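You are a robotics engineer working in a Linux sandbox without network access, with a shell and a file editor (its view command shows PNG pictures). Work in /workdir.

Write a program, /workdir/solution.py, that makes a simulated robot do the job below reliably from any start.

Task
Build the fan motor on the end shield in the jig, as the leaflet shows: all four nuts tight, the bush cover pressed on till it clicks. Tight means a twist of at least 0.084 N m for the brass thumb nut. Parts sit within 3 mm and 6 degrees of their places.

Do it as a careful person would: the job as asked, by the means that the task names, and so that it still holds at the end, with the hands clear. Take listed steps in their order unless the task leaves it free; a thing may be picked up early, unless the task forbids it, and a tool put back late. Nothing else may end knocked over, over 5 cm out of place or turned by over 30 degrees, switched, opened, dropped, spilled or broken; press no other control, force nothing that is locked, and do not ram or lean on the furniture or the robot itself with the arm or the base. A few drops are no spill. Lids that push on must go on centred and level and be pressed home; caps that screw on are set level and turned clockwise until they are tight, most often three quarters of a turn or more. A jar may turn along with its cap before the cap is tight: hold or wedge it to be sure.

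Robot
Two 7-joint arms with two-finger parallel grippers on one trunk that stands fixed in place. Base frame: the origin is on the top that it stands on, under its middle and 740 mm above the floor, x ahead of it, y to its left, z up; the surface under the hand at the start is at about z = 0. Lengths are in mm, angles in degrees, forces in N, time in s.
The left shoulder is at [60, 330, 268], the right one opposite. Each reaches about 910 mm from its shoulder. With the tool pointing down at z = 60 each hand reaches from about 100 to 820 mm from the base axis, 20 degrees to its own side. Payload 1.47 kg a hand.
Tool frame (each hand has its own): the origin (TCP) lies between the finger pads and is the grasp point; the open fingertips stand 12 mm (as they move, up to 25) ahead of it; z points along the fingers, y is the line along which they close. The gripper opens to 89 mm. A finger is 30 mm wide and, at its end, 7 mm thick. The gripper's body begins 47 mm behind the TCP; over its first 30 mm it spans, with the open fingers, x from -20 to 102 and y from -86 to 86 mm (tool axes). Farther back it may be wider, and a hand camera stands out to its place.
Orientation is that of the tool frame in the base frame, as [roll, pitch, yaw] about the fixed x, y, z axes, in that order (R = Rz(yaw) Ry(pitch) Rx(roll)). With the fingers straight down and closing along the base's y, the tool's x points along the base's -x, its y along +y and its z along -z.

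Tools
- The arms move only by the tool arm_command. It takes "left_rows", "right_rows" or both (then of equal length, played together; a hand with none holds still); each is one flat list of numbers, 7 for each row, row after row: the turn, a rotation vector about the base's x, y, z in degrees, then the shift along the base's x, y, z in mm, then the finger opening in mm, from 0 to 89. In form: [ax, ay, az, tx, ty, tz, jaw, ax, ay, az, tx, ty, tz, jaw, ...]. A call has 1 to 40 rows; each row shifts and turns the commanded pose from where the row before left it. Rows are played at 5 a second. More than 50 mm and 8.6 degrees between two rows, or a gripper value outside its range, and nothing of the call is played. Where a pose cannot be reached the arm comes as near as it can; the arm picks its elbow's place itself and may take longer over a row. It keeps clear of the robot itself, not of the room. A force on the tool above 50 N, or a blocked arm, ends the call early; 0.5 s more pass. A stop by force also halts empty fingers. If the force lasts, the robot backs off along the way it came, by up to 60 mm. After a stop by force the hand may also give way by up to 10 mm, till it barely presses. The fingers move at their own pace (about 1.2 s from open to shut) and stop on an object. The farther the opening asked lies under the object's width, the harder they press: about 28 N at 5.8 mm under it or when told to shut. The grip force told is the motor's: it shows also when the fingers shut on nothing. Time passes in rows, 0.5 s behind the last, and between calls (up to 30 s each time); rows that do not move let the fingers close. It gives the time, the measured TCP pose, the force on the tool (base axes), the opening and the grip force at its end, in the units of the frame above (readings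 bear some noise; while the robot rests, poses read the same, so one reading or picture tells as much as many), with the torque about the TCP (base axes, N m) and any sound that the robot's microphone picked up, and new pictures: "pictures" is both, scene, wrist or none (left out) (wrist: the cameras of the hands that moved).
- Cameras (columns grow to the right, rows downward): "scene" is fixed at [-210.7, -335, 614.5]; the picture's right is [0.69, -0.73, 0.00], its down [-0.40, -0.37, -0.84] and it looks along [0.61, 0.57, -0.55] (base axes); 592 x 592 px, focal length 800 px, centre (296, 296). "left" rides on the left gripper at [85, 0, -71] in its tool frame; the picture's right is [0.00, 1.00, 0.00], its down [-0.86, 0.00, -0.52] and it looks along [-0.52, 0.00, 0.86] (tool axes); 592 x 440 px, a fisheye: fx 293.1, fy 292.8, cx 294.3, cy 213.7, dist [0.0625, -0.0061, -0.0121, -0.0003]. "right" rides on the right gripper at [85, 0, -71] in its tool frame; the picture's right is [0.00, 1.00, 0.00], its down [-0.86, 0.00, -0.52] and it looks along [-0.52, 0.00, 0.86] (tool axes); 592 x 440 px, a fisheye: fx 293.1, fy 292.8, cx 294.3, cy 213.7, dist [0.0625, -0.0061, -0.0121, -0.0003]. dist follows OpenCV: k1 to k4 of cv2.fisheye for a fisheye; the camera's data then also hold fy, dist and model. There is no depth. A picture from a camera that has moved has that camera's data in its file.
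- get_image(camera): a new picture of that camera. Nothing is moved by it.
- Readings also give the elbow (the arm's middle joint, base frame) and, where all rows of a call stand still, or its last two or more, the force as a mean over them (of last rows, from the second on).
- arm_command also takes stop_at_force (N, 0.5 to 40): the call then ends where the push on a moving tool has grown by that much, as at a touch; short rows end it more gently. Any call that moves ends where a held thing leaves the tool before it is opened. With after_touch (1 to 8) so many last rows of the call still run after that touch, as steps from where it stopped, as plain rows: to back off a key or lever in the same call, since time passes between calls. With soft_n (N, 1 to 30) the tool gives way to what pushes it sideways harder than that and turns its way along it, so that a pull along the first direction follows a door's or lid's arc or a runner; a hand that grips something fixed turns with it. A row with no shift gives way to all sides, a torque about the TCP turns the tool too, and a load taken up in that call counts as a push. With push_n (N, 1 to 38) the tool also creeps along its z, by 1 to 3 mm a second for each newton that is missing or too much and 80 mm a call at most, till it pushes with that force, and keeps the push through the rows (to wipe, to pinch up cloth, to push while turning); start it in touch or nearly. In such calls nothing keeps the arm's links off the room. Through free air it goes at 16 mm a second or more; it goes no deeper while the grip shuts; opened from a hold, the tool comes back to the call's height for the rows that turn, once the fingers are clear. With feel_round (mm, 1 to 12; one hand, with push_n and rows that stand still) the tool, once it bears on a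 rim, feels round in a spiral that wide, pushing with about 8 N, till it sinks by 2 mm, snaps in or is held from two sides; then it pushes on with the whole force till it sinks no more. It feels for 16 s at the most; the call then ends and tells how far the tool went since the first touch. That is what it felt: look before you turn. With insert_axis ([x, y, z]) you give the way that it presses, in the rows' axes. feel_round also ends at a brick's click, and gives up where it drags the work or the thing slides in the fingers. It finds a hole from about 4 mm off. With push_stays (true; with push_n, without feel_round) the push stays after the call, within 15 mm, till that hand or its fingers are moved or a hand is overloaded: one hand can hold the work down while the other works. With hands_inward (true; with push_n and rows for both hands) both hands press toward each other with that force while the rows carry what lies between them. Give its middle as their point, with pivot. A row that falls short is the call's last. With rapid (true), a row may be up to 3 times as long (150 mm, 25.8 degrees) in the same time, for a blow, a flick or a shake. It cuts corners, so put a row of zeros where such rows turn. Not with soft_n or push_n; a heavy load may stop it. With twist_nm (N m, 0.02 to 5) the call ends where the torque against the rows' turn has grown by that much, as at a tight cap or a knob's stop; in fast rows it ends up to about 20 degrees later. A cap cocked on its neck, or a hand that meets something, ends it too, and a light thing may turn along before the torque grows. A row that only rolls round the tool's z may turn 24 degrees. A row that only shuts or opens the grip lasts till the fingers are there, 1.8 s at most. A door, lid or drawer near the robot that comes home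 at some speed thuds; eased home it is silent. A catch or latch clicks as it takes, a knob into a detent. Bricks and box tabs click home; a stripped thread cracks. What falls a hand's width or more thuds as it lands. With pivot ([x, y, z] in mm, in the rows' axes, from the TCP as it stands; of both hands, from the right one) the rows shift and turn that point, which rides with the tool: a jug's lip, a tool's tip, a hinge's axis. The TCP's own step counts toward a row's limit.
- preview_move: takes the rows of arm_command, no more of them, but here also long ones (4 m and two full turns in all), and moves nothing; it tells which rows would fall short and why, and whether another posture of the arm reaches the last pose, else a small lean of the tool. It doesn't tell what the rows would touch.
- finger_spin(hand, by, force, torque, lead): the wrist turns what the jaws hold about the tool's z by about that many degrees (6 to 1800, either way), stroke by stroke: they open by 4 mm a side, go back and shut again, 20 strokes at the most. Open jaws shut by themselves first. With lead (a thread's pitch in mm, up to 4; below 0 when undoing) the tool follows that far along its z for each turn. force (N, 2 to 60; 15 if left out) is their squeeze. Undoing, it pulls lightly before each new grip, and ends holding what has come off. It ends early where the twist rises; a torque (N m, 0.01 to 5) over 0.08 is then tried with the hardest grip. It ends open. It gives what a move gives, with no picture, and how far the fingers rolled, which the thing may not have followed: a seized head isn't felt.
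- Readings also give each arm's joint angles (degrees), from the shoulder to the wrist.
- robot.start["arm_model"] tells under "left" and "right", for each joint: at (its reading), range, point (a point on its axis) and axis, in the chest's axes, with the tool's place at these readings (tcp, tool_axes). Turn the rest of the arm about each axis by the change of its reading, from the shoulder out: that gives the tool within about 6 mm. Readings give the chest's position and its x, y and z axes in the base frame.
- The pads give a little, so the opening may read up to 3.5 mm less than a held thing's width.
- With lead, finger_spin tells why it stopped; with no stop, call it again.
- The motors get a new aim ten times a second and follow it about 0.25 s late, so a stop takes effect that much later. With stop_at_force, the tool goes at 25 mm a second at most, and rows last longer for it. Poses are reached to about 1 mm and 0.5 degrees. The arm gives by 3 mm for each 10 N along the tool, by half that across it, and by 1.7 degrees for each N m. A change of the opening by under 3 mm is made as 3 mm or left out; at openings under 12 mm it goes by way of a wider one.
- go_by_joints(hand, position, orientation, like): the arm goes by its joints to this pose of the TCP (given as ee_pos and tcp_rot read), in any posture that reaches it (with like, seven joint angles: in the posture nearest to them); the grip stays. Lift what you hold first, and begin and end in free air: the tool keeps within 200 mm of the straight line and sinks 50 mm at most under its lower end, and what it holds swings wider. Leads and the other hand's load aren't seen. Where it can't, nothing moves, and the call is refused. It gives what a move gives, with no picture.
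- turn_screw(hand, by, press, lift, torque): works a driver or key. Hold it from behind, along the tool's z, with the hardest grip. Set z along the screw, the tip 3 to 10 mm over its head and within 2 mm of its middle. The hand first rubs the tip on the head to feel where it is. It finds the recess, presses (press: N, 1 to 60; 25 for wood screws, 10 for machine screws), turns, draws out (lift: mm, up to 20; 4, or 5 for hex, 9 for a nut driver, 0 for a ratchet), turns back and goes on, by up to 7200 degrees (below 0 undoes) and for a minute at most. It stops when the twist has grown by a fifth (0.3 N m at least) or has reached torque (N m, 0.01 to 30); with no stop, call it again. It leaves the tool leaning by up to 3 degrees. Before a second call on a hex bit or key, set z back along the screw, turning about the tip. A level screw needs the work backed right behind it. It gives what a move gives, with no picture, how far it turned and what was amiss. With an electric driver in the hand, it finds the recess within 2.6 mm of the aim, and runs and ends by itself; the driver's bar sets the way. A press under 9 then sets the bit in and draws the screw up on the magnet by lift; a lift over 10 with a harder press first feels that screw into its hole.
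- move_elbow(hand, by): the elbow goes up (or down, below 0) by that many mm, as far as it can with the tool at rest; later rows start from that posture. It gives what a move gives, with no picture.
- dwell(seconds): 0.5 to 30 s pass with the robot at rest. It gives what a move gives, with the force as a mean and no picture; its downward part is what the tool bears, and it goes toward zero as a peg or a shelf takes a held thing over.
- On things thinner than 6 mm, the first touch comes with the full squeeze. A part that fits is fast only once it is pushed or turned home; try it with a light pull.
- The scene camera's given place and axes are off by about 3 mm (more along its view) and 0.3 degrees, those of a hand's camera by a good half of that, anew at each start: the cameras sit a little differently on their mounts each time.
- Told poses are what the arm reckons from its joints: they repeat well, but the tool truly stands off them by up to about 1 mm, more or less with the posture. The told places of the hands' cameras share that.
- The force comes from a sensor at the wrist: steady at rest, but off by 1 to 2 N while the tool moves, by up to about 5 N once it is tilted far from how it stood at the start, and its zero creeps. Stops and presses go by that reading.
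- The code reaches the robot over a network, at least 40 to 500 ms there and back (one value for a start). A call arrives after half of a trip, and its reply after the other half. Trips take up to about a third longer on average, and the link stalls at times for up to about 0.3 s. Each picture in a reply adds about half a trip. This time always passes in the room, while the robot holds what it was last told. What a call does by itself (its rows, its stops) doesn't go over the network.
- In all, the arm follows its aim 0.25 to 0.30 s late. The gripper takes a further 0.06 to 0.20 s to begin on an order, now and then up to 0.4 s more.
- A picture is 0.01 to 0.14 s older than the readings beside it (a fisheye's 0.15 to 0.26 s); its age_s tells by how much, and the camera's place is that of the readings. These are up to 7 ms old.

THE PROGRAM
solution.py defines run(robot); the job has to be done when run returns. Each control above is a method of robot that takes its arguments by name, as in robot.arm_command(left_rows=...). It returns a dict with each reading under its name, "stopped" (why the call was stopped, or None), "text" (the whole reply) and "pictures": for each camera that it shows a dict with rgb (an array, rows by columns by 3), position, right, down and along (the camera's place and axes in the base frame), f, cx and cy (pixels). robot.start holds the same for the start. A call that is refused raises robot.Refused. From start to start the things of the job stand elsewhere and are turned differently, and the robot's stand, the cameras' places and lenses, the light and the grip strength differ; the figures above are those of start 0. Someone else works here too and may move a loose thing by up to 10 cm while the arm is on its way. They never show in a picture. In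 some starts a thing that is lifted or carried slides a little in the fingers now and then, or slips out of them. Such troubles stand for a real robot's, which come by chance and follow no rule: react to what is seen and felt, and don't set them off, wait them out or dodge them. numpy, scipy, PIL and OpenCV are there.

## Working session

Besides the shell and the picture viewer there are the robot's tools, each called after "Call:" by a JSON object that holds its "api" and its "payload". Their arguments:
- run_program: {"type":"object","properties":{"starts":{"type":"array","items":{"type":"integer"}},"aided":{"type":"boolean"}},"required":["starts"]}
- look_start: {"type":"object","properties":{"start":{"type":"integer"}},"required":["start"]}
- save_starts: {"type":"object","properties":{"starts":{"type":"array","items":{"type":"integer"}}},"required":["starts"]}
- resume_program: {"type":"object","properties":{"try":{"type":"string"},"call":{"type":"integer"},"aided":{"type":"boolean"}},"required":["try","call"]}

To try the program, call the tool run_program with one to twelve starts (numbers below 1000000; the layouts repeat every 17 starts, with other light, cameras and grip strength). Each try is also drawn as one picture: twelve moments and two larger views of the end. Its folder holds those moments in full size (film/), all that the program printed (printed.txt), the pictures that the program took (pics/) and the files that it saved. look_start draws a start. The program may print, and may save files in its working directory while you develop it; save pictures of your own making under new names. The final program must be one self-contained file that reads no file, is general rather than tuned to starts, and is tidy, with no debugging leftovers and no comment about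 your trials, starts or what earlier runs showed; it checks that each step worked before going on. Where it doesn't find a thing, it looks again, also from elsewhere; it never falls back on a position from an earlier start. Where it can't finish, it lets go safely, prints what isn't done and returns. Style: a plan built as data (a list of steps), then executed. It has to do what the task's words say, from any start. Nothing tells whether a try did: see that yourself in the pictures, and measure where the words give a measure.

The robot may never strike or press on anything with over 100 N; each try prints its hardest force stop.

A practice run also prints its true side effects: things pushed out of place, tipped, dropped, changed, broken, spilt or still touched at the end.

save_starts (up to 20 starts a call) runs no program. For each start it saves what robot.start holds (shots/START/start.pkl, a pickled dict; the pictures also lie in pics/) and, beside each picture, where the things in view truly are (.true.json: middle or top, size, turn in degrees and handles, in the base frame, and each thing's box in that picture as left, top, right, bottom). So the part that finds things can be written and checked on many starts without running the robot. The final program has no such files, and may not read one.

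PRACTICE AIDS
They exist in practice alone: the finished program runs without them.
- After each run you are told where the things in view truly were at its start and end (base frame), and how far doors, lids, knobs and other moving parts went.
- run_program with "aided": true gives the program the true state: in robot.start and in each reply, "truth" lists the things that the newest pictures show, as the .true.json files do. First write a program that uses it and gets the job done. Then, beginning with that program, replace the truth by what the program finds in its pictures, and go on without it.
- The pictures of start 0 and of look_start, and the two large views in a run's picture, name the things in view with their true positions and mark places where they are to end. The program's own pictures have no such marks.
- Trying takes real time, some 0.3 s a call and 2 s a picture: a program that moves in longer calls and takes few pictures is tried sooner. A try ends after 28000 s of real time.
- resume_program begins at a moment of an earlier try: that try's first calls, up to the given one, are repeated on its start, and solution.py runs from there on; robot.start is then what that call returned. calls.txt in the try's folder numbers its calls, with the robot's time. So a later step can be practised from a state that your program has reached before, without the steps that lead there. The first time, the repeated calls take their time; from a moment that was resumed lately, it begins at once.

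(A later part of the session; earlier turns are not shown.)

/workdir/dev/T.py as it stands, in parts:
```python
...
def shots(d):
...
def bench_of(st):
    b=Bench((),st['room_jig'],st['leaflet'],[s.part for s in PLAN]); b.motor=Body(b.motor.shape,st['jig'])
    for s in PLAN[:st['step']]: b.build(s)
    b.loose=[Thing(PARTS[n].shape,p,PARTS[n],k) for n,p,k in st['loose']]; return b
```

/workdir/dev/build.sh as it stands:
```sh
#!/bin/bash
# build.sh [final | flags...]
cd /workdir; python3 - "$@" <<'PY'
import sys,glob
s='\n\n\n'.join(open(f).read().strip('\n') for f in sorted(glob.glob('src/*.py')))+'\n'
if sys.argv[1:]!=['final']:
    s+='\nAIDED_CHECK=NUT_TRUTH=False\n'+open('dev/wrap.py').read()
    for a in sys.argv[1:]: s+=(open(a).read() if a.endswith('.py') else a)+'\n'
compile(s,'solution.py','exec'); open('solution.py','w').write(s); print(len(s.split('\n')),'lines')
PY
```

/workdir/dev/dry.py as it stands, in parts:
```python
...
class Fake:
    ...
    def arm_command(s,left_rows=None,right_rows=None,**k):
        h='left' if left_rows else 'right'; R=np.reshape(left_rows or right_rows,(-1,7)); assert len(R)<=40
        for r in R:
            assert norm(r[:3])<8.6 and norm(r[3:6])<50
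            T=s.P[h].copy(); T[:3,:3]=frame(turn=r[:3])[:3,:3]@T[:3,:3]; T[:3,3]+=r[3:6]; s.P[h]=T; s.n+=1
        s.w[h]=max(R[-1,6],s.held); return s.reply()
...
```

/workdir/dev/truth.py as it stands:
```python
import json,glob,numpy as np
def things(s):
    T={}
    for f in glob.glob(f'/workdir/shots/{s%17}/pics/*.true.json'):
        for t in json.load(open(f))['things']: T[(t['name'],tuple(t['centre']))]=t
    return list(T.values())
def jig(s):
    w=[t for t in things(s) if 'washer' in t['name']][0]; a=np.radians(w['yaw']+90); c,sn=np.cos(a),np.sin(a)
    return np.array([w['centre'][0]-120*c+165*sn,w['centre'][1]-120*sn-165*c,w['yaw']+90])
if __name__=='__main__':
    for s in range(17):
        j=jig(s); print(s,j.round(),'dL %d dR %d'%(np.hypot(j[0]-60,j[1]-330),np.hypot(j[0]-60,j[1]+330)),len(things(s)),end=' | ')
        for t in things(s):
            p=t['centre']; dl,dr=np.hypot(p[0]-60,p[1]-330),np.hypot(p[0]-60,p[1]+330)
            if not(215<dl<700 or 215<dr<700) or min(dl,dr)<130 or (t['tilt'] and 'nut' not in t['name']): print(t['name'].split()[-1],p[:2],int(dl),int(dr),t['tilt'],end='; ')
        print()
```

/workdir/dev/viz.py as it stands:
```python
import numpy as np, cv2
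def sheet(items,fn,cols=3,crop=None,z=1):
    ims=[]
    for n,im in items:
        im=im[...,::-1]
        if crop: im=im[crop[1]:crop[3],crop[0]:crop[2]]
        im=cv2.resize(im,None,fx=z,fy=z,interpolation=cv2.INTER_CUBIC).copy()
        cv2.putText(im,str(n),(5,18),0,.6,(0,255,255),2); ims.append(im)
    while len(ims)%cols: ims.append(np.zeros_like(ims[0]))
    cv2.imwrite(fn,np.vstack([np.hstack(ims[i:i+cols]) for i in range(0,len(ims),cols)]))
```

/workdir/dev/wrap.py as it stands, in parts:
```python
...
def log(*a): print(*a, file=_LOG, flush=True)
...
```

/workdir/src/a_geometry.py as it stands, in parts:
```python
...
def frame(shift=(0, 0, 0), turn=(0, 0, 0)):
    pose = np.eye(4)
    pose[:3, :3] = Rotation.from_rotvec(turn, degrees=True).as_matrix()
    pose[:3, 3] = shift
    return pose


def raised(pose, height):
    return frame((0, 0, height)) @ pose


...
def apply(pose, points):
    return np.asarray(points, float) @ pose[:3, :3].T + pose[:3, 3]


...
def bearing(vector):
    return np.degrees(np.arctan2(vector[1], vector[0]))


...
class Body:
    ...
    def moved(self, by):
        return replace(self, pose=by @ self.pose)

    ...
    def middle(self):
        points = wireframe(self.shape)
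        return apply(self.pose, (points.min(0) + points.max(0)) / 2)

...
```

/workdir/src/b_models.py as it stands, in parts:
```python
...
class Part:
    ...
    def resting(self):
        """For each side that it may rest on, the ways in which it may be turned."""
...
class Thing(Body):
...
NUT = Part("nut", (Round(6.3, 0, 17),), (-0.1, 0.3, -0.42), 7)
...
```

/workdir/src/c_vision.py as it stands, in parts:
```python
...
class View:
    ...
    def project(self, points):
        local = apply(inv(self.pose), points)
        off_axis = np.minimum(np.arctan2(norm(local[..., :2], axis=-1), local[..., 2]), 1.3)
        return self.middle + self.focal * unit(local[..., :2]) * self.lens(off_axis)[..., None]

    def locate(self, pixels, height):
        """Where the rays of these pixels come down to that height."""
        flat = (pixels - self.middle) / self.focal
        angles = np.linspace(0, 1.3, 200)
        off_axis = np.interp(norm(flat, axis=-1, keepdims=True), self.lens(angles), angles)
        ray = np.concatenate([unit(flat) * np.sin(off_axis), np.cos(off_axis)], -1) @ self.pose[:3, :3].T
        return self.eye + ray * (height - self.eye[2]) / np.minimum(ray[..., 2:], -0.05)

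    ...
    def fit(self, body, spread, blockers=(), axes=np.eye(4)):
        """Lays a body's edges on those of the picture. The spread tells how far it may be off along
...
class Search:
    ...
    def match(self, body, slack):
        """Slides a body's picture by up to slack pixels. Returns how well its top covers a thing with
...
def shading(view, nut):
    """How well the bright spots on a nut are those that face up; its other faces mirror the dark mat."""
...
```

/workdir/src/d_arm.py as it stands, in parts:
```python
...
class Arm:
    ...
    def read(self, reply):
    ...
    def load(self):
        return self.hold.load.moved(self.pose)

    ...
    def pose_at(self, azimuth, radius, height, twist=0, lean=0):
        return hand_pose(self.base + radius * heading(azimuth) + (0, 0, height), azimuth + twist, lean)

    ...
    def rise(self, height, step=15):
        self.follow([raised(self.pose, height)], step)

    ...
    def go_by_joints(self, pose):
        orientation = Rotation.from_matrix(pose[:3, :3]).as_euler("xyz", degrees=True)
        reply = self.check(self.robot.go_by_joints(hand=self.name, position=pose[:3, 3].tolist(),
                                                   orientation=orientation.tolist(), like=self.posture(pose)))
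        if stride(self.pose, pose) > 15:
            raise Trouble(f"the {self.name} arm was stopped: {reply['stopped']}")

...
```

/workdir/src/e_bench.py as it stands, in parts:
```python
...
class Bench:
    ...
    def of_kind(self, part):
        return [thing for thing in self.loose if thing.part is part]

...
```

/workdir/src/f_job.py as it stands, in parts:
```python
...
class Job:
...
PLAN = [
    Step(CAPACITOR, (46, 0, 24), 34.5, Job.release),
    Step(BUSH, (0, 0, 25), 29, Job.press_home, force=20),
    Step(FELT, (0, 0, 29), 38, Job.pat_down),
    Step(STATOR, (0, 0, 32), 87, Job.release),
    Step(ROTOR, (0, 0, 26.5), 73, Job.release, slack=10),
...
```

```bash
cd /workdir; n=$(grep -n "does not come to stand" runs/017_start64/log.txt | head -1 | cut -d: -f1); awk -v n=$n 'NR<=n && NR>=n-260' runs/017_start64/log.txt | grep -E "picture|INSPECT" | sed -E 's/ F \[[^]]*\] w [0-9.]+ [0-9.-]+//' | cut -c1-130 | head -24; grep CAL runs/017_start64/log.txt
```

```text
  . 756 1463s r 2r j25 picture=wrist [145.3  44.6  67.6] e3/-0
 INSPECT nut@[141.6  54.1   6.3] ax[-0.29, 0.96, 0.0] yaw107 -> None score 0.08 TRUE [142.0, 54.0, 7.0] yaw 16.0 tilt 90 z [-2.0, 
  . 768 1479s l 2r j88 picture=wrist [139.8  10.8 280. ] e8/-29
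  . 780 1495s r 2r j25 picture=wrist [142.   54.2  71.9] e3/-0
 INSPECT nut@[142.4  53.4   8.5] ax[0.0, 0.0, 1.0] yaw-0 -> None score 0.22 TRUE [142.0, 54.0, 7.0] yaw 16.0 tilt 90 z [-2.0, 15.0
  . 791 1509s l 2r j88 picture=wrist [140.1   9.9 280.1] e9/-31
  . 799 1517s l 2r j25 picture=wrist [147.1  43.3  67.6] e1/-2
 INSPECT nut@[145.1  54.    6.3] ax[-0.22, 0.98, 0.0] yaw103 -> nut@[141.8  54.    6.3] ax[-0.28, 0.96, 0.0] yaw106 score 0.69 TRU
  . 808 1526s l 2r j25 picture=wrist [144.6  43.   26.2] e2/-1
  . 821 1543s r 2r j25 picture=wrist [145.1  44.4  67.7] e4/-1
 INSPECT nut@[141.8  54.    6.3] ax[-0.28, 0.96, 0.0] yaw106 -> None score 0.09 TRUE [142.0, 54.0, 7.0] yaw 16.0 tilt 90 z [-2.0, 
  . 833 1558s l 2r j88 picture=wrist [140.1   9.9 280.4] e9/-31
  . 841 1567s l 2r j25 picture=wrist [147.5  43.4  67.9] e-0/1
 INSPECT nut@[145.2  53.9   6.3] ax[0.23, -0.97, 0.0] yaw-76 -> nut@[142.   53.9   6.3] ax[0.25, -0.97, 0.0] yaw-76 score 0.61 TRU
  . 847 1573s l 2r j25 picture=wrist [144.8  43.3  26.8] e1/-1
  . 860 1588s r 2r j25 picture=wrist [144.7  43.7  67.8] e3/-0
 INSPECT nut@[141.9  54.4   6.3] ax[-0.25, 0.97, 0.0] yaw104 -> None score 0.09 TRUE [142.0, 54.0, 7.0] yaw 16.0 tilt 90 z [-2.0, 
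  . 872 1605s l 2r j88 picture=wrist [139.7  10.1 279.7] e9/-29
  . 880 1613s l 2r j25 picture=wrist [139.6  42.5  67.2] e-0/0
 INSPECT nut@[137.1  52.3   6.3] ax[0.22, -0.98, 0.0] yaw-77 -> nut@[142.3  54.    6.3] ax[0.27, -0.96, 0.0] yaw-74 score 0.63 TRU
  . 887 1620s l 2r j25 picture=wrist [145.2  43.4  26.4] e-0/0
  . 900 1636s r 2r j25 picture=wrist [145.1  44.9  67.2] e3/-0
 INSPECT nut@[142.1  54.4   6.3] ax[-0.27, 0.96, 0.0] yaw106 -> None score 0.11 TRUE [142.0, 54.0, 7.0] yaw 16.0 tilt 90 z [-2.0, 
  . 912 1652s l 2r j88 picture=wrist [139.8   9.9 279.6] e9/-30
CAL left [ 1.3 -0.4 -0.9]
CAL right [-1.8  0.8  0.1]
```

```bash
cd /workdir; export OMP_NUM_THREADS=1; python3 - <<'E'
exec(open('/workdir/dev/T.py').read())
S={m['n']:m for m in shots('runs/017_start64')}
ims=[]
for n in (756,821,799,808,841,847):
    m=S[n]; v=m['view']; t=Thing(NUT.shape,frame((142,54,6.3),(0,0,106))@frame(turn=(0,90,0))@frame((0,0,-8.5)),NUT)
    a=cv2.resize(m['cam']['rgb'],(404,300)); uv=v.project(t.middle).astype(int); c=m['cam']['rgb'][uv[1]-50:uv[1]+50,uv[0]-50:uv[0]+50]
    g,share=v.fit(t,(1,1,0,0,0,2),[v.hand]); print(n,m['hand'],'share %.2f'%share,'shading %.2f'%shading(v,g),g.middle)
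    ims.append((n,np.hstack([a,cv2.resize(c,(300,300),interpolation=cv2.INTER_CUBIC)])))
sheet(ims,'/workdir/dev/a.png',2)
E
```

```text
756 right share 0.64 shading 0.12 [141.97  53.4    6.3 ]
821 right share 0.67 shading 0.13 [141.67  53.4    6.3 ]
799 left share 0.71 shading 0.89 [141.82  53.95   6.3 ]
808 left share 0.61 shading 0.91 [141.73  54.39   6.3 ]
841 left share 0.65 shading 0.86 [142.    53.92   6.3 ]
847 left share 0.67 shading 0.92 [141.74  54.37   6.3 ]
```

View /workdir/dev/a.png

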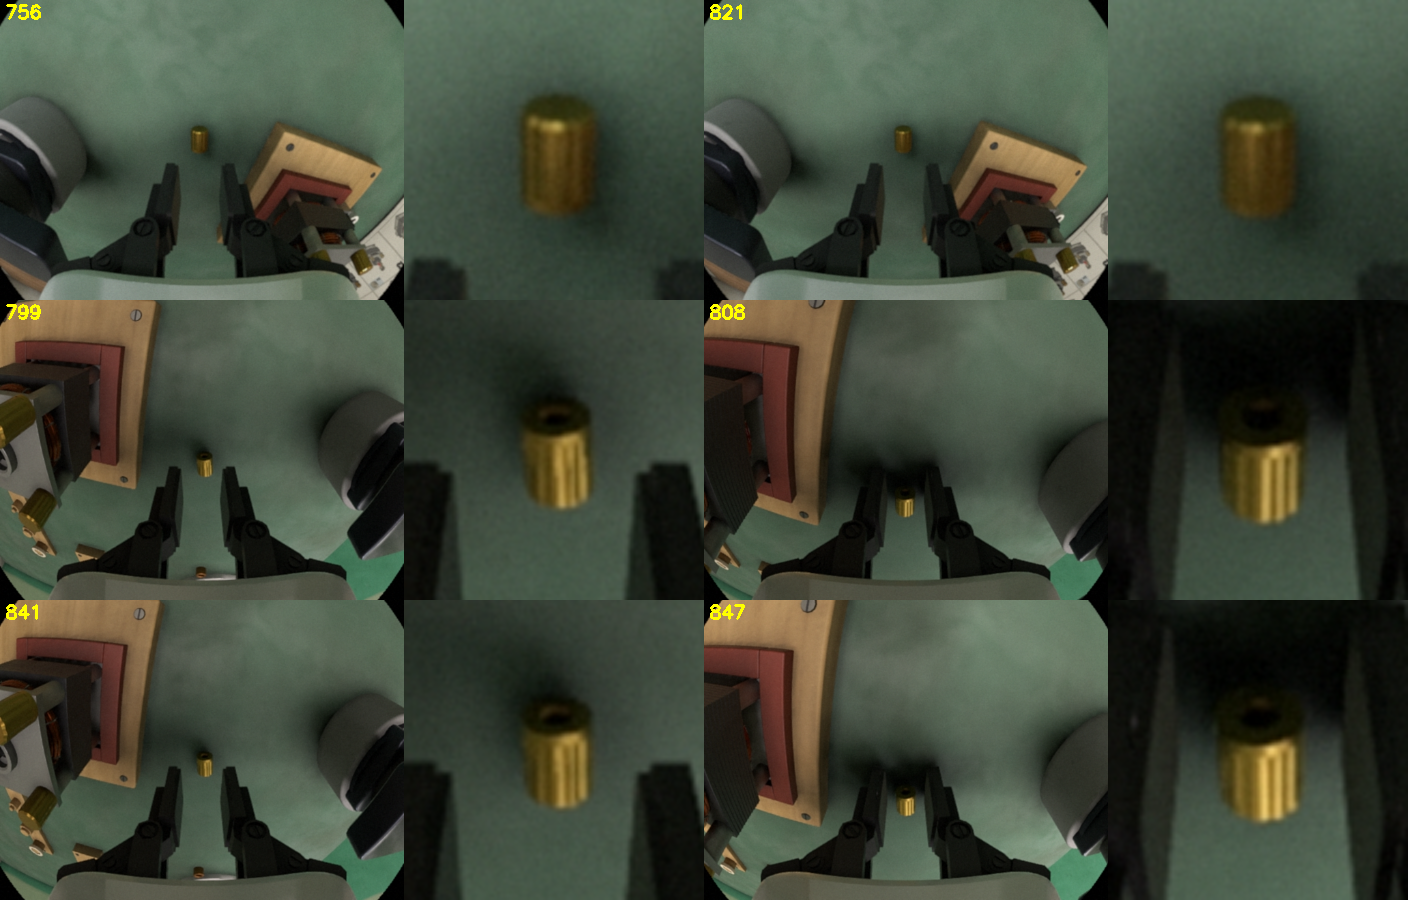

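```bash
cd /workdir; export OMP_NUM_THREADS=1; cat > dev/t18.py <<'E'
exec(open('/workdir/dev/T.py').read())
out=[]
for d in sys.argv[2:]:
    for m in shots(d):
        st=m['state']
        if m['tag']!='fetch' or not st or PLAN[st['step']].part is not NUT or not m['truth']: continue
        v=m['view']; b=bench_of(st); c=b.of_kind(NUT)
        if not c or v.tool[2,3]>120 or v.tool[2,3]<45: continue
        exp=min(c,key=lambda t:norm(t.middle-apply(v.tool,(0,0,60))))
        T=[x for x in m['truth'] if x['name']=='brass thumb nut' and norm(x['centre']-exp.middle)<25]
        thing=exp; pixel=v.project(thing.middle)
        hyp=[]
        for k,g in enumerate([exp,*(way.moved(frame(v.locate(pixel,way.middle[2])-way.middle)) for ways in NUT.resting() for way in ways)]):
            for sp in (3,1): g,share=v.fit(g,(sp,sp,0,0,0,2*sp),[v.hand])
            ok=bool(T) and (abs(T[0]['tilt']-90)<30)==g.lying and norm((T[0]['centre']-g.middle)[:2])<3
            hyp.append((k==0,g.lying,share,shading(v,g) if share else 0,ok,bearing(g.pose[:3,2]),g.middle))
        out.append((d,m['n'],T[0] if T else None,hyp))
pickle.dump(out,open(sys.argv[1],'wb'))
E
ls -d runs/01[4567]_*/ | wc -l; A=$(ls -d runs/017_* ); B=$(ls -d runs/016_* runs/015_*); (python3 dev/t18.py dev/n1.pkl $A &  python3 dev/t18.py dev/n2.pkl $B; wait) 2>&1 | tail -3
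python3 - <<'E'
import pickle,numpy as np
D=pickle.load(open('/workdir/dev/n1.pkl','rb'))+pickle.load(open('/workdir/dev/n2.pkl','rb'))
print(len(D),sum(x[2] is None for x in D))
F={'prod':lambda s,h:s*h,'share':lambda s,h:s,'(1+h)':lambda s,h:s*(1+h)/2,'(2+h)':lambda s,h:s*(2+h)/3,'(.5+h)':lambda s,h:s*(.5+h)/1.5,'(3+h)':lambda s,h:s*(3+h)/4}
for n,f in F.items():
    bad=[];low=[];mar=[];ab=[]
    for d,k,T,H in D:
        sc=[f(h[2],h[3])*(1.1 if h[0] else 1) for h in H]; i=int(np.argmax(sc))
        if T is None: ab.append(round(sc[i],2)); continue
        if not H[i][4]: bad.append((d[5:],k,round(sc[i],2)))
        else:
            low.append(round(sc[i],2)); mar.append(round(max([s for s,h in zip(sc,H) if h[1]!=H[i][1]])/sc[i],2))
    print(n,'bad',bad,'\n   low',sorted(low)[:10],'\n   rival',sorted(mar)[-10:],'absent',ab)
E
```

```text
34
314 2
prod bad [('017_start6', 538, np.float64(0.78)), ('015_start9', 695, np.float64(0.22))] 
   low [np.float64(0.01), np.float64(0.02), np.float64(0.07), np.float64(0.08), np.float64(0.09), np.float64(0.09), np.float64(0.11), np.float64(0.11), np.float64(0.11), np.float64(0.2)] 
   rival [np.float64(0.56), np.float64(0.58), np.float64(0.59), np.float64(0.6), np.float64(0.61), np.float64(0.62), np.float64(0.63), np.float64(0.63), np.float64(0.73), np.float64(0.97)] absent [np.float64(0.1), np.float64(0.08)]
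share bad [('017_start6', 538, np.float64(0.87)), ('017_start65', 469, np.float64(0.53)), ('015_start9', 695, np.float64(0.4))] 
   low [np.float64(0.52), np.float64(0.55), np.float64(0.55), np.float64(0.56), np.float64(0.56), np.float64(0.56), np.float64(0.56), np.float64(0.56), np.float64(0.57), np.float64(0.58)] 
   rival [np.float64(0.84), np.float64(0.85), np.float64(0.86), np.float64(0.86), np.float64(0.87), np.float64(0.88), np.float64(0.9), np.float64(0.9), np.float64(0.91), np.float64(0.95)] absent [np.float64(0.14), np.float64(0.12)]
(1+h) bad [('017_start6', 538, np.float64(0.83)), ('015_start9', 695, np.float64(0.31))] 
   low [np.float64(0.35), np.float64(0.38), np.float64(0.39), np.float64(0.39), np.float64(0.4), np.float64(0.42), np.float64(0.42), np.float64(0.43), np.float64(0.43), np.float64(0.43)] 
   rival [np.float64(0.7), np.float64(0.7), np.float64(0.7), np.float64(0.71), np.float64(0.72), np.float64(0.72), np.float64(0.74), np.float64(0.77), np.float64(0.77), np.float64(0.79)] absent [np.float64(0.11), np.float64(0.1)]
(2+h) bad [('017_start6', 538, np.float64(0.84)), ('015_start9', 695, np.float64(0.34))] 
   low [np.float64(0.44), np.float64(0.47), np.float64(0.47), np.float64(0.48), np.float64(0.49), np.float64(0.49), np.float64(0.5), np.float64(0.5), np.float64(0.5), np.float64(0.51)] 
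   rival [np.float64(0.75), np.float64(0.75), np.float64(0.75), np.float64(0.75), np.float64(0.76), np.float64(0.77), np.float64(0.8), np.float64(0.83), np.float64(0.83), np.float64(0.83)] absent [np.float64(0.12), np.float64(0.11)]
(.5+h) bad [('017_start6', 538, np.float64(0.81)), ('015_start9', 695, np.float64(0.28))] 
   low [np.float64(0.22), np.float64(0.26), np.float64(0.27), np.float64(0.29), np.float64(0.31), np.float64(0.32), np.float64(0.32), np.float64(0.32), np.float64(0.33), np.float64(0.33)] 
   rival [np.float64(0.64), np.float64(0.66), np.float64(0.67), np.float64(0.67), np.float64(0.69), np.float64(0.69), np.float64(0.71), np.float64(0.71), np.float64(0.74), np.float64(0.76)] absent [np.float64(0.11), np.float64(0.09)]
(3+h) bad [('017_start6', 538, np.float64(0.85)), ('015_start9', 695, np.float64(0.36))] 
   low [np.float64(0.44), np.float64(0.48), np.float64(0.51), np.float64(0.51), np.float64(0.51), np.float64(0.53), np.float64(0.53), np.float64(0.53), np.float64(0.53), np.float64(0.54)] 
   rival [np.float64(0.76), np.float64(0.77), np.float64(0.78), np.float64(0.78), np.float64(0.79), np.float64(0.8), np.float64(0.83), np.float64(0.85), np.float64(0.85), np.float64(0.86)] absent [np.float64(0.12), np.float64(0.11)]
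```

```bash
cd /workdir; python3 - <<'E'
import pickle,numpy as np
np.set_printoptions(precision=1,suppress=True)
D=pickle.load(open('/workdir/dev/n1.pkl','rb'))+pickle.load(open('/workdir/dev/n2.pkl','rb'))
for d,k,T,H in D:
    if (d[5:],k) in (('017_start6',538),('015_start9',695)):
        print(d,k,T['centre'],T['yaw'],T['tilt'])
        for h in sorted(H,key=lambda h:-h[2]*(2+h[3]))[:3]: print('  ',h[:2],np.round(h[2:4],2),h[4],round(h[5]),h[6])
E
awk '/^  \. /{n=$2} n>=520&&n<=552' runs/017_start6/log.txt | grep -v preview | sed -E 's/ F \[[^]]*\]//' | cut -c1-200
```

```text
runs/017_start6 538 [150.0, 189.0, 7.0] 145.0 90
   (False, np.True_) [0.8 0.9] False -35 [146.4 190.7   6.3]
   (False, np.True_) [0.8 0.9] False 145 [146.4 190.7   6.3]
   (False, np.True_) [0.8 0.9] False 144 [146.3 190.8   6.3]
runs/015_start9 695 [333.0, -111.0, 9.0] -147.0 0
   (False, np.True_) [0.4 0.6] False -161 [ 331.3 -112.7    6.3]
   (False, np.True_) [0.4 0.6] False 19 [ 331.3 -112.7    6.3]
   (True, np.False_) [0.3 0.2] False -178 [ 336.4 -109.1    8.5]
  . 520 1004s r 1r j0 [224.1  85.3 132.3] w 12.8 27.6 e4/-1
  . 521 1006s r 1r j0 [224.6  83.5 130.7] w 12.8 27.8 e4/-1
  . 522 1007s r 1r j0 [223.1  84.5 131.8] w 12.8 28.0 e4/-1
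  . 523 1009s r 13r j0 stop_at=4 [223.8  84.7 126.5] w 12.8 27.7 e4/-1 TOUCH
  . 524 1014s r 3r j0 push_n=8 feel_ro=2.5 [223.3  85.2 120.4] w 12.8 28.5 e4/-2 the right tool went since the first touch: [-0.6, -0.2, -5.9] stopped in row 3 (right hand): it sank and bears again, o
 INSERTED height 4.1 off [-1.   0.6  4.1]
  . 525 1075s r finger_spin by=1800 lead=0.7 torque=0.12 [223.6  87.6 117.9] w 20.0 0.0 e20/-8 fingers rolled: 1070.0 strokes: 7
  . 526 1135s r finger_spin by=1800 lead=0.7 torque=0.12 [222.3  86.8 116.9] w 20.0 0.0 e24/-10 fingers rolled: 900.0 strokes: 6
  . 527 1168s r finger_spin by=1800 lead=0.7 torque=0.12 [223.1  86.4 116.4] w 20.0 0.2 e34/-14 fingers rolled: 183.0 strokes: 4 stopped: the twist at the wrist rose to the torque asked for
  . 528 1170s r 7r j20 [223.4  86.2 170.8] w 20.0 0.1 e34/3
  . 529 1171s r 2r j20 picture=wrist [223.3  86.1 170.4] w 20.0 0.0 e34/3
 AFTER nut [224.2  85.1  84. ] TRUE [223.0, 87.0, 92.0] yaw 7.0 tilt 0 z [84.0, 101.0]
STEP 10 nut call 529 t 1171 real 2813
  . 534 1174s r 1r j25 [223.3  86.1 170.4] w 24.9 0.0 e34/3
  . 536 1176s r go_by_joints [195.5 134.8 120.2] w 24.9 0.2 e2/-1
  . 537 1178s r go_by_joints [160.  180.6  70. ] w 24.9 0.1 e-0/10
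  . 538 1179s r 2r j25 picture=wrist [159.8 180.6  70.3] w 24.9 0.0 e-0/10
 INSPECT nut@[150.  187.8   6.3] ax[-0.79, 0.61, 0.0] yaw142 -> nut@[146.3 190.8   6.3] ax[-0.81, 0.58, 0.0] yaw144 score 0.78 TRUE [150.0, 189.0, 7.0] yaw 145.0 tilt 90 z [0.0, 13.0]
 TAKE r SHIFT nut@[146.3 190.8   6.3] ax[-0.81, 0.58, 0.0] yaw144 [  81.  529.   30. -116.  -20.] > [ 54. 445.  30.   0. -20.]
  . 542 1182s r 1r j25 [155.7 183.7  70.2] w 24.9 0.1 e0/10
  . 543 1185s r 11r j25 stop_at=5 [143.1 193.1  30.9] w 24.9 0.0 e2/10
  . 544 1186s r 1r j25 [144.2 192.4  29.9] w 24.9 0.0 e2/8
  . 545 1188s r 1r j0 [144.4 192.4  30. ] w 12.8 27.7 e2/9
  . 546 1189s r 3r j0 [144.4 192.4  30. ] w 12.8 27.8 e2/9
  . 547 1191s r 6r j0 [155.5 183.5  70.2] w 12.8 28.1 e1/9
  . 549 1193s r 2r j0 [155.2 183.1 134.6] w 12.8 27.9 e-0/6
  . 550 1195s r go_by_joints [251.5 114.5 135.2] w 12.8 27.9 e-1/4
  . 551 1197s r go_by_joints [322.1  29.9 135.8] w 12.8 27.7 e-0/0
  . 552 1198s r 2r j0 [321.3  30.   59.9] w 12.8 27.7 e0/0
```

```bash
cd /workdir; python3 - <<'E'
import re,glob,numpy as np,collections
np.set_printoptions(precision=1,suppress=True)
low=collections.defaultdict(list)
for f in sorted(glob.glob('runs/01[67]_*/log.txt')):
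    h=None; E={'l':[],'r':[]}; cal=[]
    for l in open(f):
        m=re.match(r'  \. \d+ \d+s (\w) ',l)
        if m: h=m.group(1)
        if l.startswith('CAL'): cal.append(l[4:].strip())
        m=re.match(r' INSPECT (.*?)@.*-> .*?@\[([^\]]*)\].*score ([\d.]+) TRUE \[([^\]]*)\]',l)
        if m:
            e=np.array(m.group(2).split(),float)[:2]-np.array(m.group(4).split(','),float)[:2]
            if m.group(1)!='rotor': E[h].append(np.hypot(*e))
            low[m.group(1)].append(float(m.group(3)))
    print(f[5:16],cal,*(f'{k} n{len(v)} med {np.median(v):.1f} max {max(v):.1f}' for k,v in E.items() if v))
for k,v in low.items(): print(k,sorted(v)[:5])
E
grep -B40 "CAL right" runs/017_start6/log.txt | grep -E "fit|CAL|picture" | cut -c1-150
```

```text
016_start15 ['left [ 1.6  2.1 -0.7]', 'right [-1.8 -1.   0.7]'] l n11 med 0.6 max 1.1 r n1 med 1.2 max 1.2
016_start4/ ['left [1.4 0.4 0.6]', 'right [-0.5  0.  -1.6]'] l n22 med 0.6 max 1.1 r n2 med 0.7 max 0.9
016_start52 ['left [ 0.2  2.1 -0.1]', 'right [-1.5  0.6 -1. ]'] l n14 med 0.4 max 1.6 r n10 med 1.1 max 1.7
016_start54 ['left [ 0.1  1.4 -4.8]', 'right [-0.7  1.1  0.6]']
016_start56 ['left [-0.9  1.1 -1. ]', 'right [-2.4 -2.1  0.8]'] l n29 med 0.8 max 1.8 r n2 med 0.8 max 0.9
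016_start58 ['left [-1.4  0.2  0.4]', 'right [-1.7  0.8 -0.1]'] l n23 med 0.8 max 1.4 r n7 med 0.6 max 1.8
016_start59 ['left [ 0.6  1.7 -1.5]', 'right [ 2.1  1.6 -2.2]'] l n30 med 0.7 max 1.6 r n6 med 0.7 max 1.8
016_start6/ ['left [-3.1 -0.1 -0.6]', 'right [ 3.   1.4 -3.4]'] l n5 med 0.4 max 1.7 r n10 med 0.8 max 1.8
016_start61 ['left [-0.3 -0.5  0.9]', 'right [ 0.9  0.1 -3.4]'] l n10 med 1.2 max 2.2 r n16 med 0.7 max 1.8
016_start63 ['left [-0.5 -1.   1.7]', 'right [ 0.5  0.2 -0.9]'] l n15 med 0.7 max 1.4 r n8 med 1.0 max 1.7
016_start64 ['left [ 1.2 -0.3 -0.8]', 'right [-2.   0.8  0.2]'] l n8 med 0.4 max 0.7 r n12 med 0.5 max 1.8
016_start65 ['left [-1.3 -0.8 -2.2]', 'right [1.2 0.3 0.8]'] l n15 med 0.9 max 1.6 r n2 med 1.0 max 1.0
017_start15 []
017_start52 ['left [ 0.1  2.1 -0.1]', 'right [-1.5  0.3 -1.2]'] l n11 med 0.3 max 1.6 r n13 med 1.3 max 2.3
017_start54 ['left [ 0.   1.5 -4.4]', 'right [-0.5  1.4  0.8]'] l n18 med 0.8 max 2.0 r n2 med 1.0 max 1.0
017_start56 ['left [-0.9  1.  -0.6]', 'right [-2.4 -2.1  1.2]'] l n24 med 0.8 max 1.8 r n3 med 0.4 max 0.6
017_start6/ ['left [-2.9 -0.2 -0.3]', 'right [ 1.4  2.5 -3.2]'] l n6 med 0.8 max 1.9 r n12 med 2.6 max 4.1
017_start64 ['left [ 1.3 -0.4 -0.9]', 'right [-1.8  0.8  0.1]'] l n17 med 0.4 max 1.3 r n19 med 0.9 max 1.8
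017_start65 ['left [-1.4 -0.7 -2.3]', 'right [1.1 0.2 0.8]'] l n19 med 0.7 max 2.2 r n5 med 0.8 max 1.0
017_start68 ['left [ 0.8 -0.5 -4. ]', 'right [0.8 1.9 1.8]'] l n24 med 0.6 max 2.0 r n3 med 0.5 max 0.5
017_start70 ['left [-2.4  1.5  1.1]', 'right [ 2.   1.1 -0.5]'] l n17 med 0.6 max 1.4 r n7 med 0.8 max 1.2
017_start77 ['left [-0.6 -0.1 -3.9]', 'right [-1.4  0.  -0.3]'] l n16 med 0.8 max 1.5 r n10 med 0.5 max 1.2
017_start79 ['left [-0.8  1.6  1.1]', 'right [ 0.6  1.5 -0.7]'] l n17 med 0.5 max 1.3 r n8 med 1.0 max 1.5
017_start84 ['left [ 0.5  1.7 -2.6]', 'right [-0.6 -0.3 -1.3]'] l n18 med 0.5 max 1.5 r n10 med 0.8 max 1.7
capacitor [0.61, 0.61, 0.61, 0.64, 0.65]
bush [0.6, 0.63, 0.67, 0.67, 0.68]
felt ring [0.72, 0.74, 0.77, 0.78, 0.78]
stator [0.65, 0.66, 0.68, 0.69, 0.69]
rotor [0.39, 0.4, 0.51, 0.52, 0.57]
spacer [0.68, 0.71, 0.73, 0.73, 0.75]
washer [0.65, 0.7, 0.7, 0.73, 0.75]
front shield [0.76, 0.77, 0.77, 0.77, 0.77]
nut [0.32, 0.32, 0.35, 0.36, 0.36]
cover [0.65, 0.65, 0.66, 0.67, 0.69]
collar [0.77, 0.82, 0.83, 0.85, 0.86]
  . 10 20s r 2r j88 picture=wrist [225.4 -44.2 299.8] F [ 0.3  0.  -0.2] w 88.9 0.0 e1/5
  . 12 23s r 2r j88 picture=wrist [ 378.2 -244.2  300. ] F [0.4 0.1 0. ] w 88.9 0.1 e0/0
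  . 25 46s l 2r j88 picture=wrist [330.6 519.1 300.5] F [-0.7  0.7 -0.1] w 88.9 0.1 e-1/3
  . 31 53s l 2r j88 picture=wrist [200.2  64.9 175.4] F [-0.3  0.   0.2] w 88.9 0.0 e1/-2
  . 35 58s l 2r j88 picture=wrist [200.   64.6 174.9] F [-0.2 -0.2  0.2] w 88.9 0.1 e2/-7
  . 39 63s l 2r j88 picture=wrist [200.   64.6 175.4] F [-0.3 -0.1  0.1] w 88.9 0.1 e2/-7
   fit 16 share 0.76 [-4.5  2.1 -0.2] turn 0.0
   fit 16 share 0.79 [-0.8  0.7 -0.4] turn 0.0
   fit 16 share 0.74 [ 1.   4.6 -0.2] turn 0.0
CAL left [-2.9 -0.2 -0.3]
  . 47 72s r 2r j88 picture=wrist [ 330.4 -519.4  300.2] F [0.5 0.6 0.2] w 88.9 0.1 e1/4
  . 53 81s r 2r j88 picture=wrist [204.   64.8 175.1] F [0.  0.  0.1] w 88.9 0.0 e4/2
  . 57 86s r 2r j88 picture=wrist [204.   64.7 174.7] F [0.  0.1 0.1] w 88.9 0.0 e2/1
  . 61 91s r 2r j88 picture=wrist [203.8  65.2 174.7] F [0.4 0.3 0.3] w 88.9 0.1 e-0/0
   fit 16 share 0.39 [ 0.8  6.3 -2.8] turn 0.4
   fit 16 share 0.76 [-4.1  1.8 -3.5] turn 0.4
   fit 16 share 0.77 [ 0.5  2.  -3.3] turn 0.4
CAL right [ 1.4  2.5 -3.2]
```

```bash
cd /workdir; python3 - <<'E'
import re,glob,numpy as np
S=[]
for f in glob.glob('runs/01[67]_*/log.txt'):
    run=[]
    for l in open(f):
        m=re.match(r'  \. \d+ \d+s (\w) (\d+)r j(\d+) (\S*?) ?\[([^\]]*)\]',l)
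        if not m: run=[]; continue
        p=np.array(m.group(5).split(),float)
        if m.group(4).startswith('stop_at') and 'TOUCH' not in l: run=[(p,m.group(3))]
        elif run and m.group(2)=='1' and m.group(3)==run[0][1] and np.abs(p-run[0][0]).max()<3:
            run.append((p,0))
            if len(run)==4: S.append([r[0] for r in run]); run=[]
        else: run=[]
S=np.array(S); print(S.shape)
for a,b in ((0,1),(1,2),(2,3),(0,2),(1,3),(0,3)): print(a,b,((S[:,a]-S[:,b])**2).mean(0).round(2))
E
```

```text
(483, 4, 3)
0 1 [0.67 0.62 0.68]
1 2 [0.78 0.76 0.6 ]
2 3 [0.74 0.72 0.59]
0 2 [0.59 0.62 0.52]
1 3 [0.51 0.46 0.43]
0 3 [0.48 0.49 0.51]
```

```bash
cd /workdir; cat > dev/probe2.py <<'E'

def run(robot):
    job = Job(robot); arm = job.right
    arm.rise(max(5, 345 - arm.pose[2, 3]), 40); arm.go_by_joints(arm.pose_at(15, 270, 340))
    A, B, C = [], [], []
    def err(P): d = inv(P) @ arm.pose; return np.r_[(arm.pose - P)[:3, 3], Rotation.from_matrix(d[:3, :3]).as_rotvec(degrees=True)]
    for i in range(14):
        P = arm.pose_at(10 + 8 * (i % 3), 330, 250, 20 * (i % 2))
        arm.go_by_joints(P); A.append(err(P)); E = []
        for k in range(6):
            arm.read(robot.arm_command(right_rows=[0, 0, 0, 0, 0, -2, 88] * 3, **({'stop_at_force': 4} if k % 2 else {}))); P = raised(P, -6); E.append(err(P))
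        B.append(np.mean(E, 0)); C.append(np.std(E, 0, ddof=1))
    A, B = np.array(A), np.array(B)
    np.set_printoptions(precision=2, suppress=True)
    print('goto err sd', A.std(0), 'mean', A.mean(0)); print('later mean sd', B.std(0), 'mean', B.mean(0)); print('later minus goto sd', (B - A).std(0)); print('within', np.mean(C, 0))
E
dev/build.sh dev/probe2.py
```

```text
1585 lines
```

Call:
{"api": "run_program", "payload": {"starts": [6], "aided": true}}

```text
start 6: the program ran to its end; ended at 146 s after 100 calls; force stops 0; side effects: none; picture: runs/019_start6/film.png
truly, at the start (base frame, mm): bronze bush middle [246.0, 181.0, 7.0], turned 135.0 degrees; felt oil ring middle [320.0, 339.0, 23.0], turned -90.0 degrees; bronze bush middle [-37.0, 288.0, 7.0], turned -179.0 degrees; felt oil ring middle [320.0, 284.0, 23.0], turned -90.0 degrees; wound stator middle [287.0, 442.0, 21.0], turned -37.0 degrees; cage rotor middle [-4.0, 102.0, 50.0], turned 7.0 degrees; blue spacer middle [203.0, 186.0, 6.0], turned -71.0 degrees; red fibre washer middle [320.0, 229.0, 22.0], turned -90.0 degrees; front end shield middle [129.0, -58.0, 13.0], turned -83.0 degrees; white shaft collar middle [333.0, -43.0, 8.0], turned 19.0 degrees; box capacitor middle [58.0, 89.0, 16.0], turned 138.0 degrees; brass thumb nut middle [165.0, -322.0, 7.0], turned 144.0 degrees; brass thumb nut middle [287.0, -161.0, 7.0], turned 94.0 degrees; brass thumb nut middle [150.0, 189.0, 7.0], turned 145.0 degrees; brass thumb nut middle [245.0, -139.0, 7.0], turned -129.0 degrees; black bush cover middle [398.0, -236.0, 8.0], turned -165.0 degrees
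truly, at the end (base frame, mm): bronze bush middle [246.0, 181.0, 7.0], turned 135.0 degrees; felt oil ring middle [320.0, 339.0, 23.0], turned -90.0 degrees; bronze bush middle [-37.0, 288.0, 7.0], turned -179.0 degrees; felt oil ring middle [320.0, 284.0, 23.0], turned -90.0 degrees; wound stator middle [287.0, 442.0, 21.0], turned -37.0 degrees; cage rotor middle [-4.0, 102.0, 50.0], turned 7.0 degrees; blue spacer middle [203.0, 186.0, 6.0], turned -71.0 degrees; red fibre washer middle [320.0, 229.0, 22.0], turned -90.0 degrees; front end shield middle [129.0, -58.0, 13.0], turned -83.0 degrees; white shaft collar middle [333.0, -43.0, 8.0], turned 19.0 degrees; box capacitor middle [58.0, 89.0, 16.0], turned 138.0 degrees; brass thumb nut middle [165.0, -322.0, 7.0], turned 144.0 degrees; brass thumb nut middle [287.0, -161.0, 7.0], turned 94.0 degrees; brass thumb nut middle [150.0, 189.0, 7.0], turned 145.0 degrees; brass thumb nut middle [245.0, -139.0, 7.0], turned -129.0 degrees; black bush cover middle [398.0, -236.0, 8.0], turned -165.0 degrees
goto err sd [0.22 0.32 0.34 0.18 0.13 0.2 ] mean [ 0.06 -0.02  0.14 -0.06  0.09 -0.05]
later mean sd [0.11 0.17 0.06 0.13 0.11 0.15] mean [ 0.11 -0.15 -0.03 -0.02  0.04 -0.02]
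later minus goto sd [0.2  0.32 0.35 0.08 0.08 0.18]
within [0.22 0.12 0.33 0.   0.04 0.02]
```

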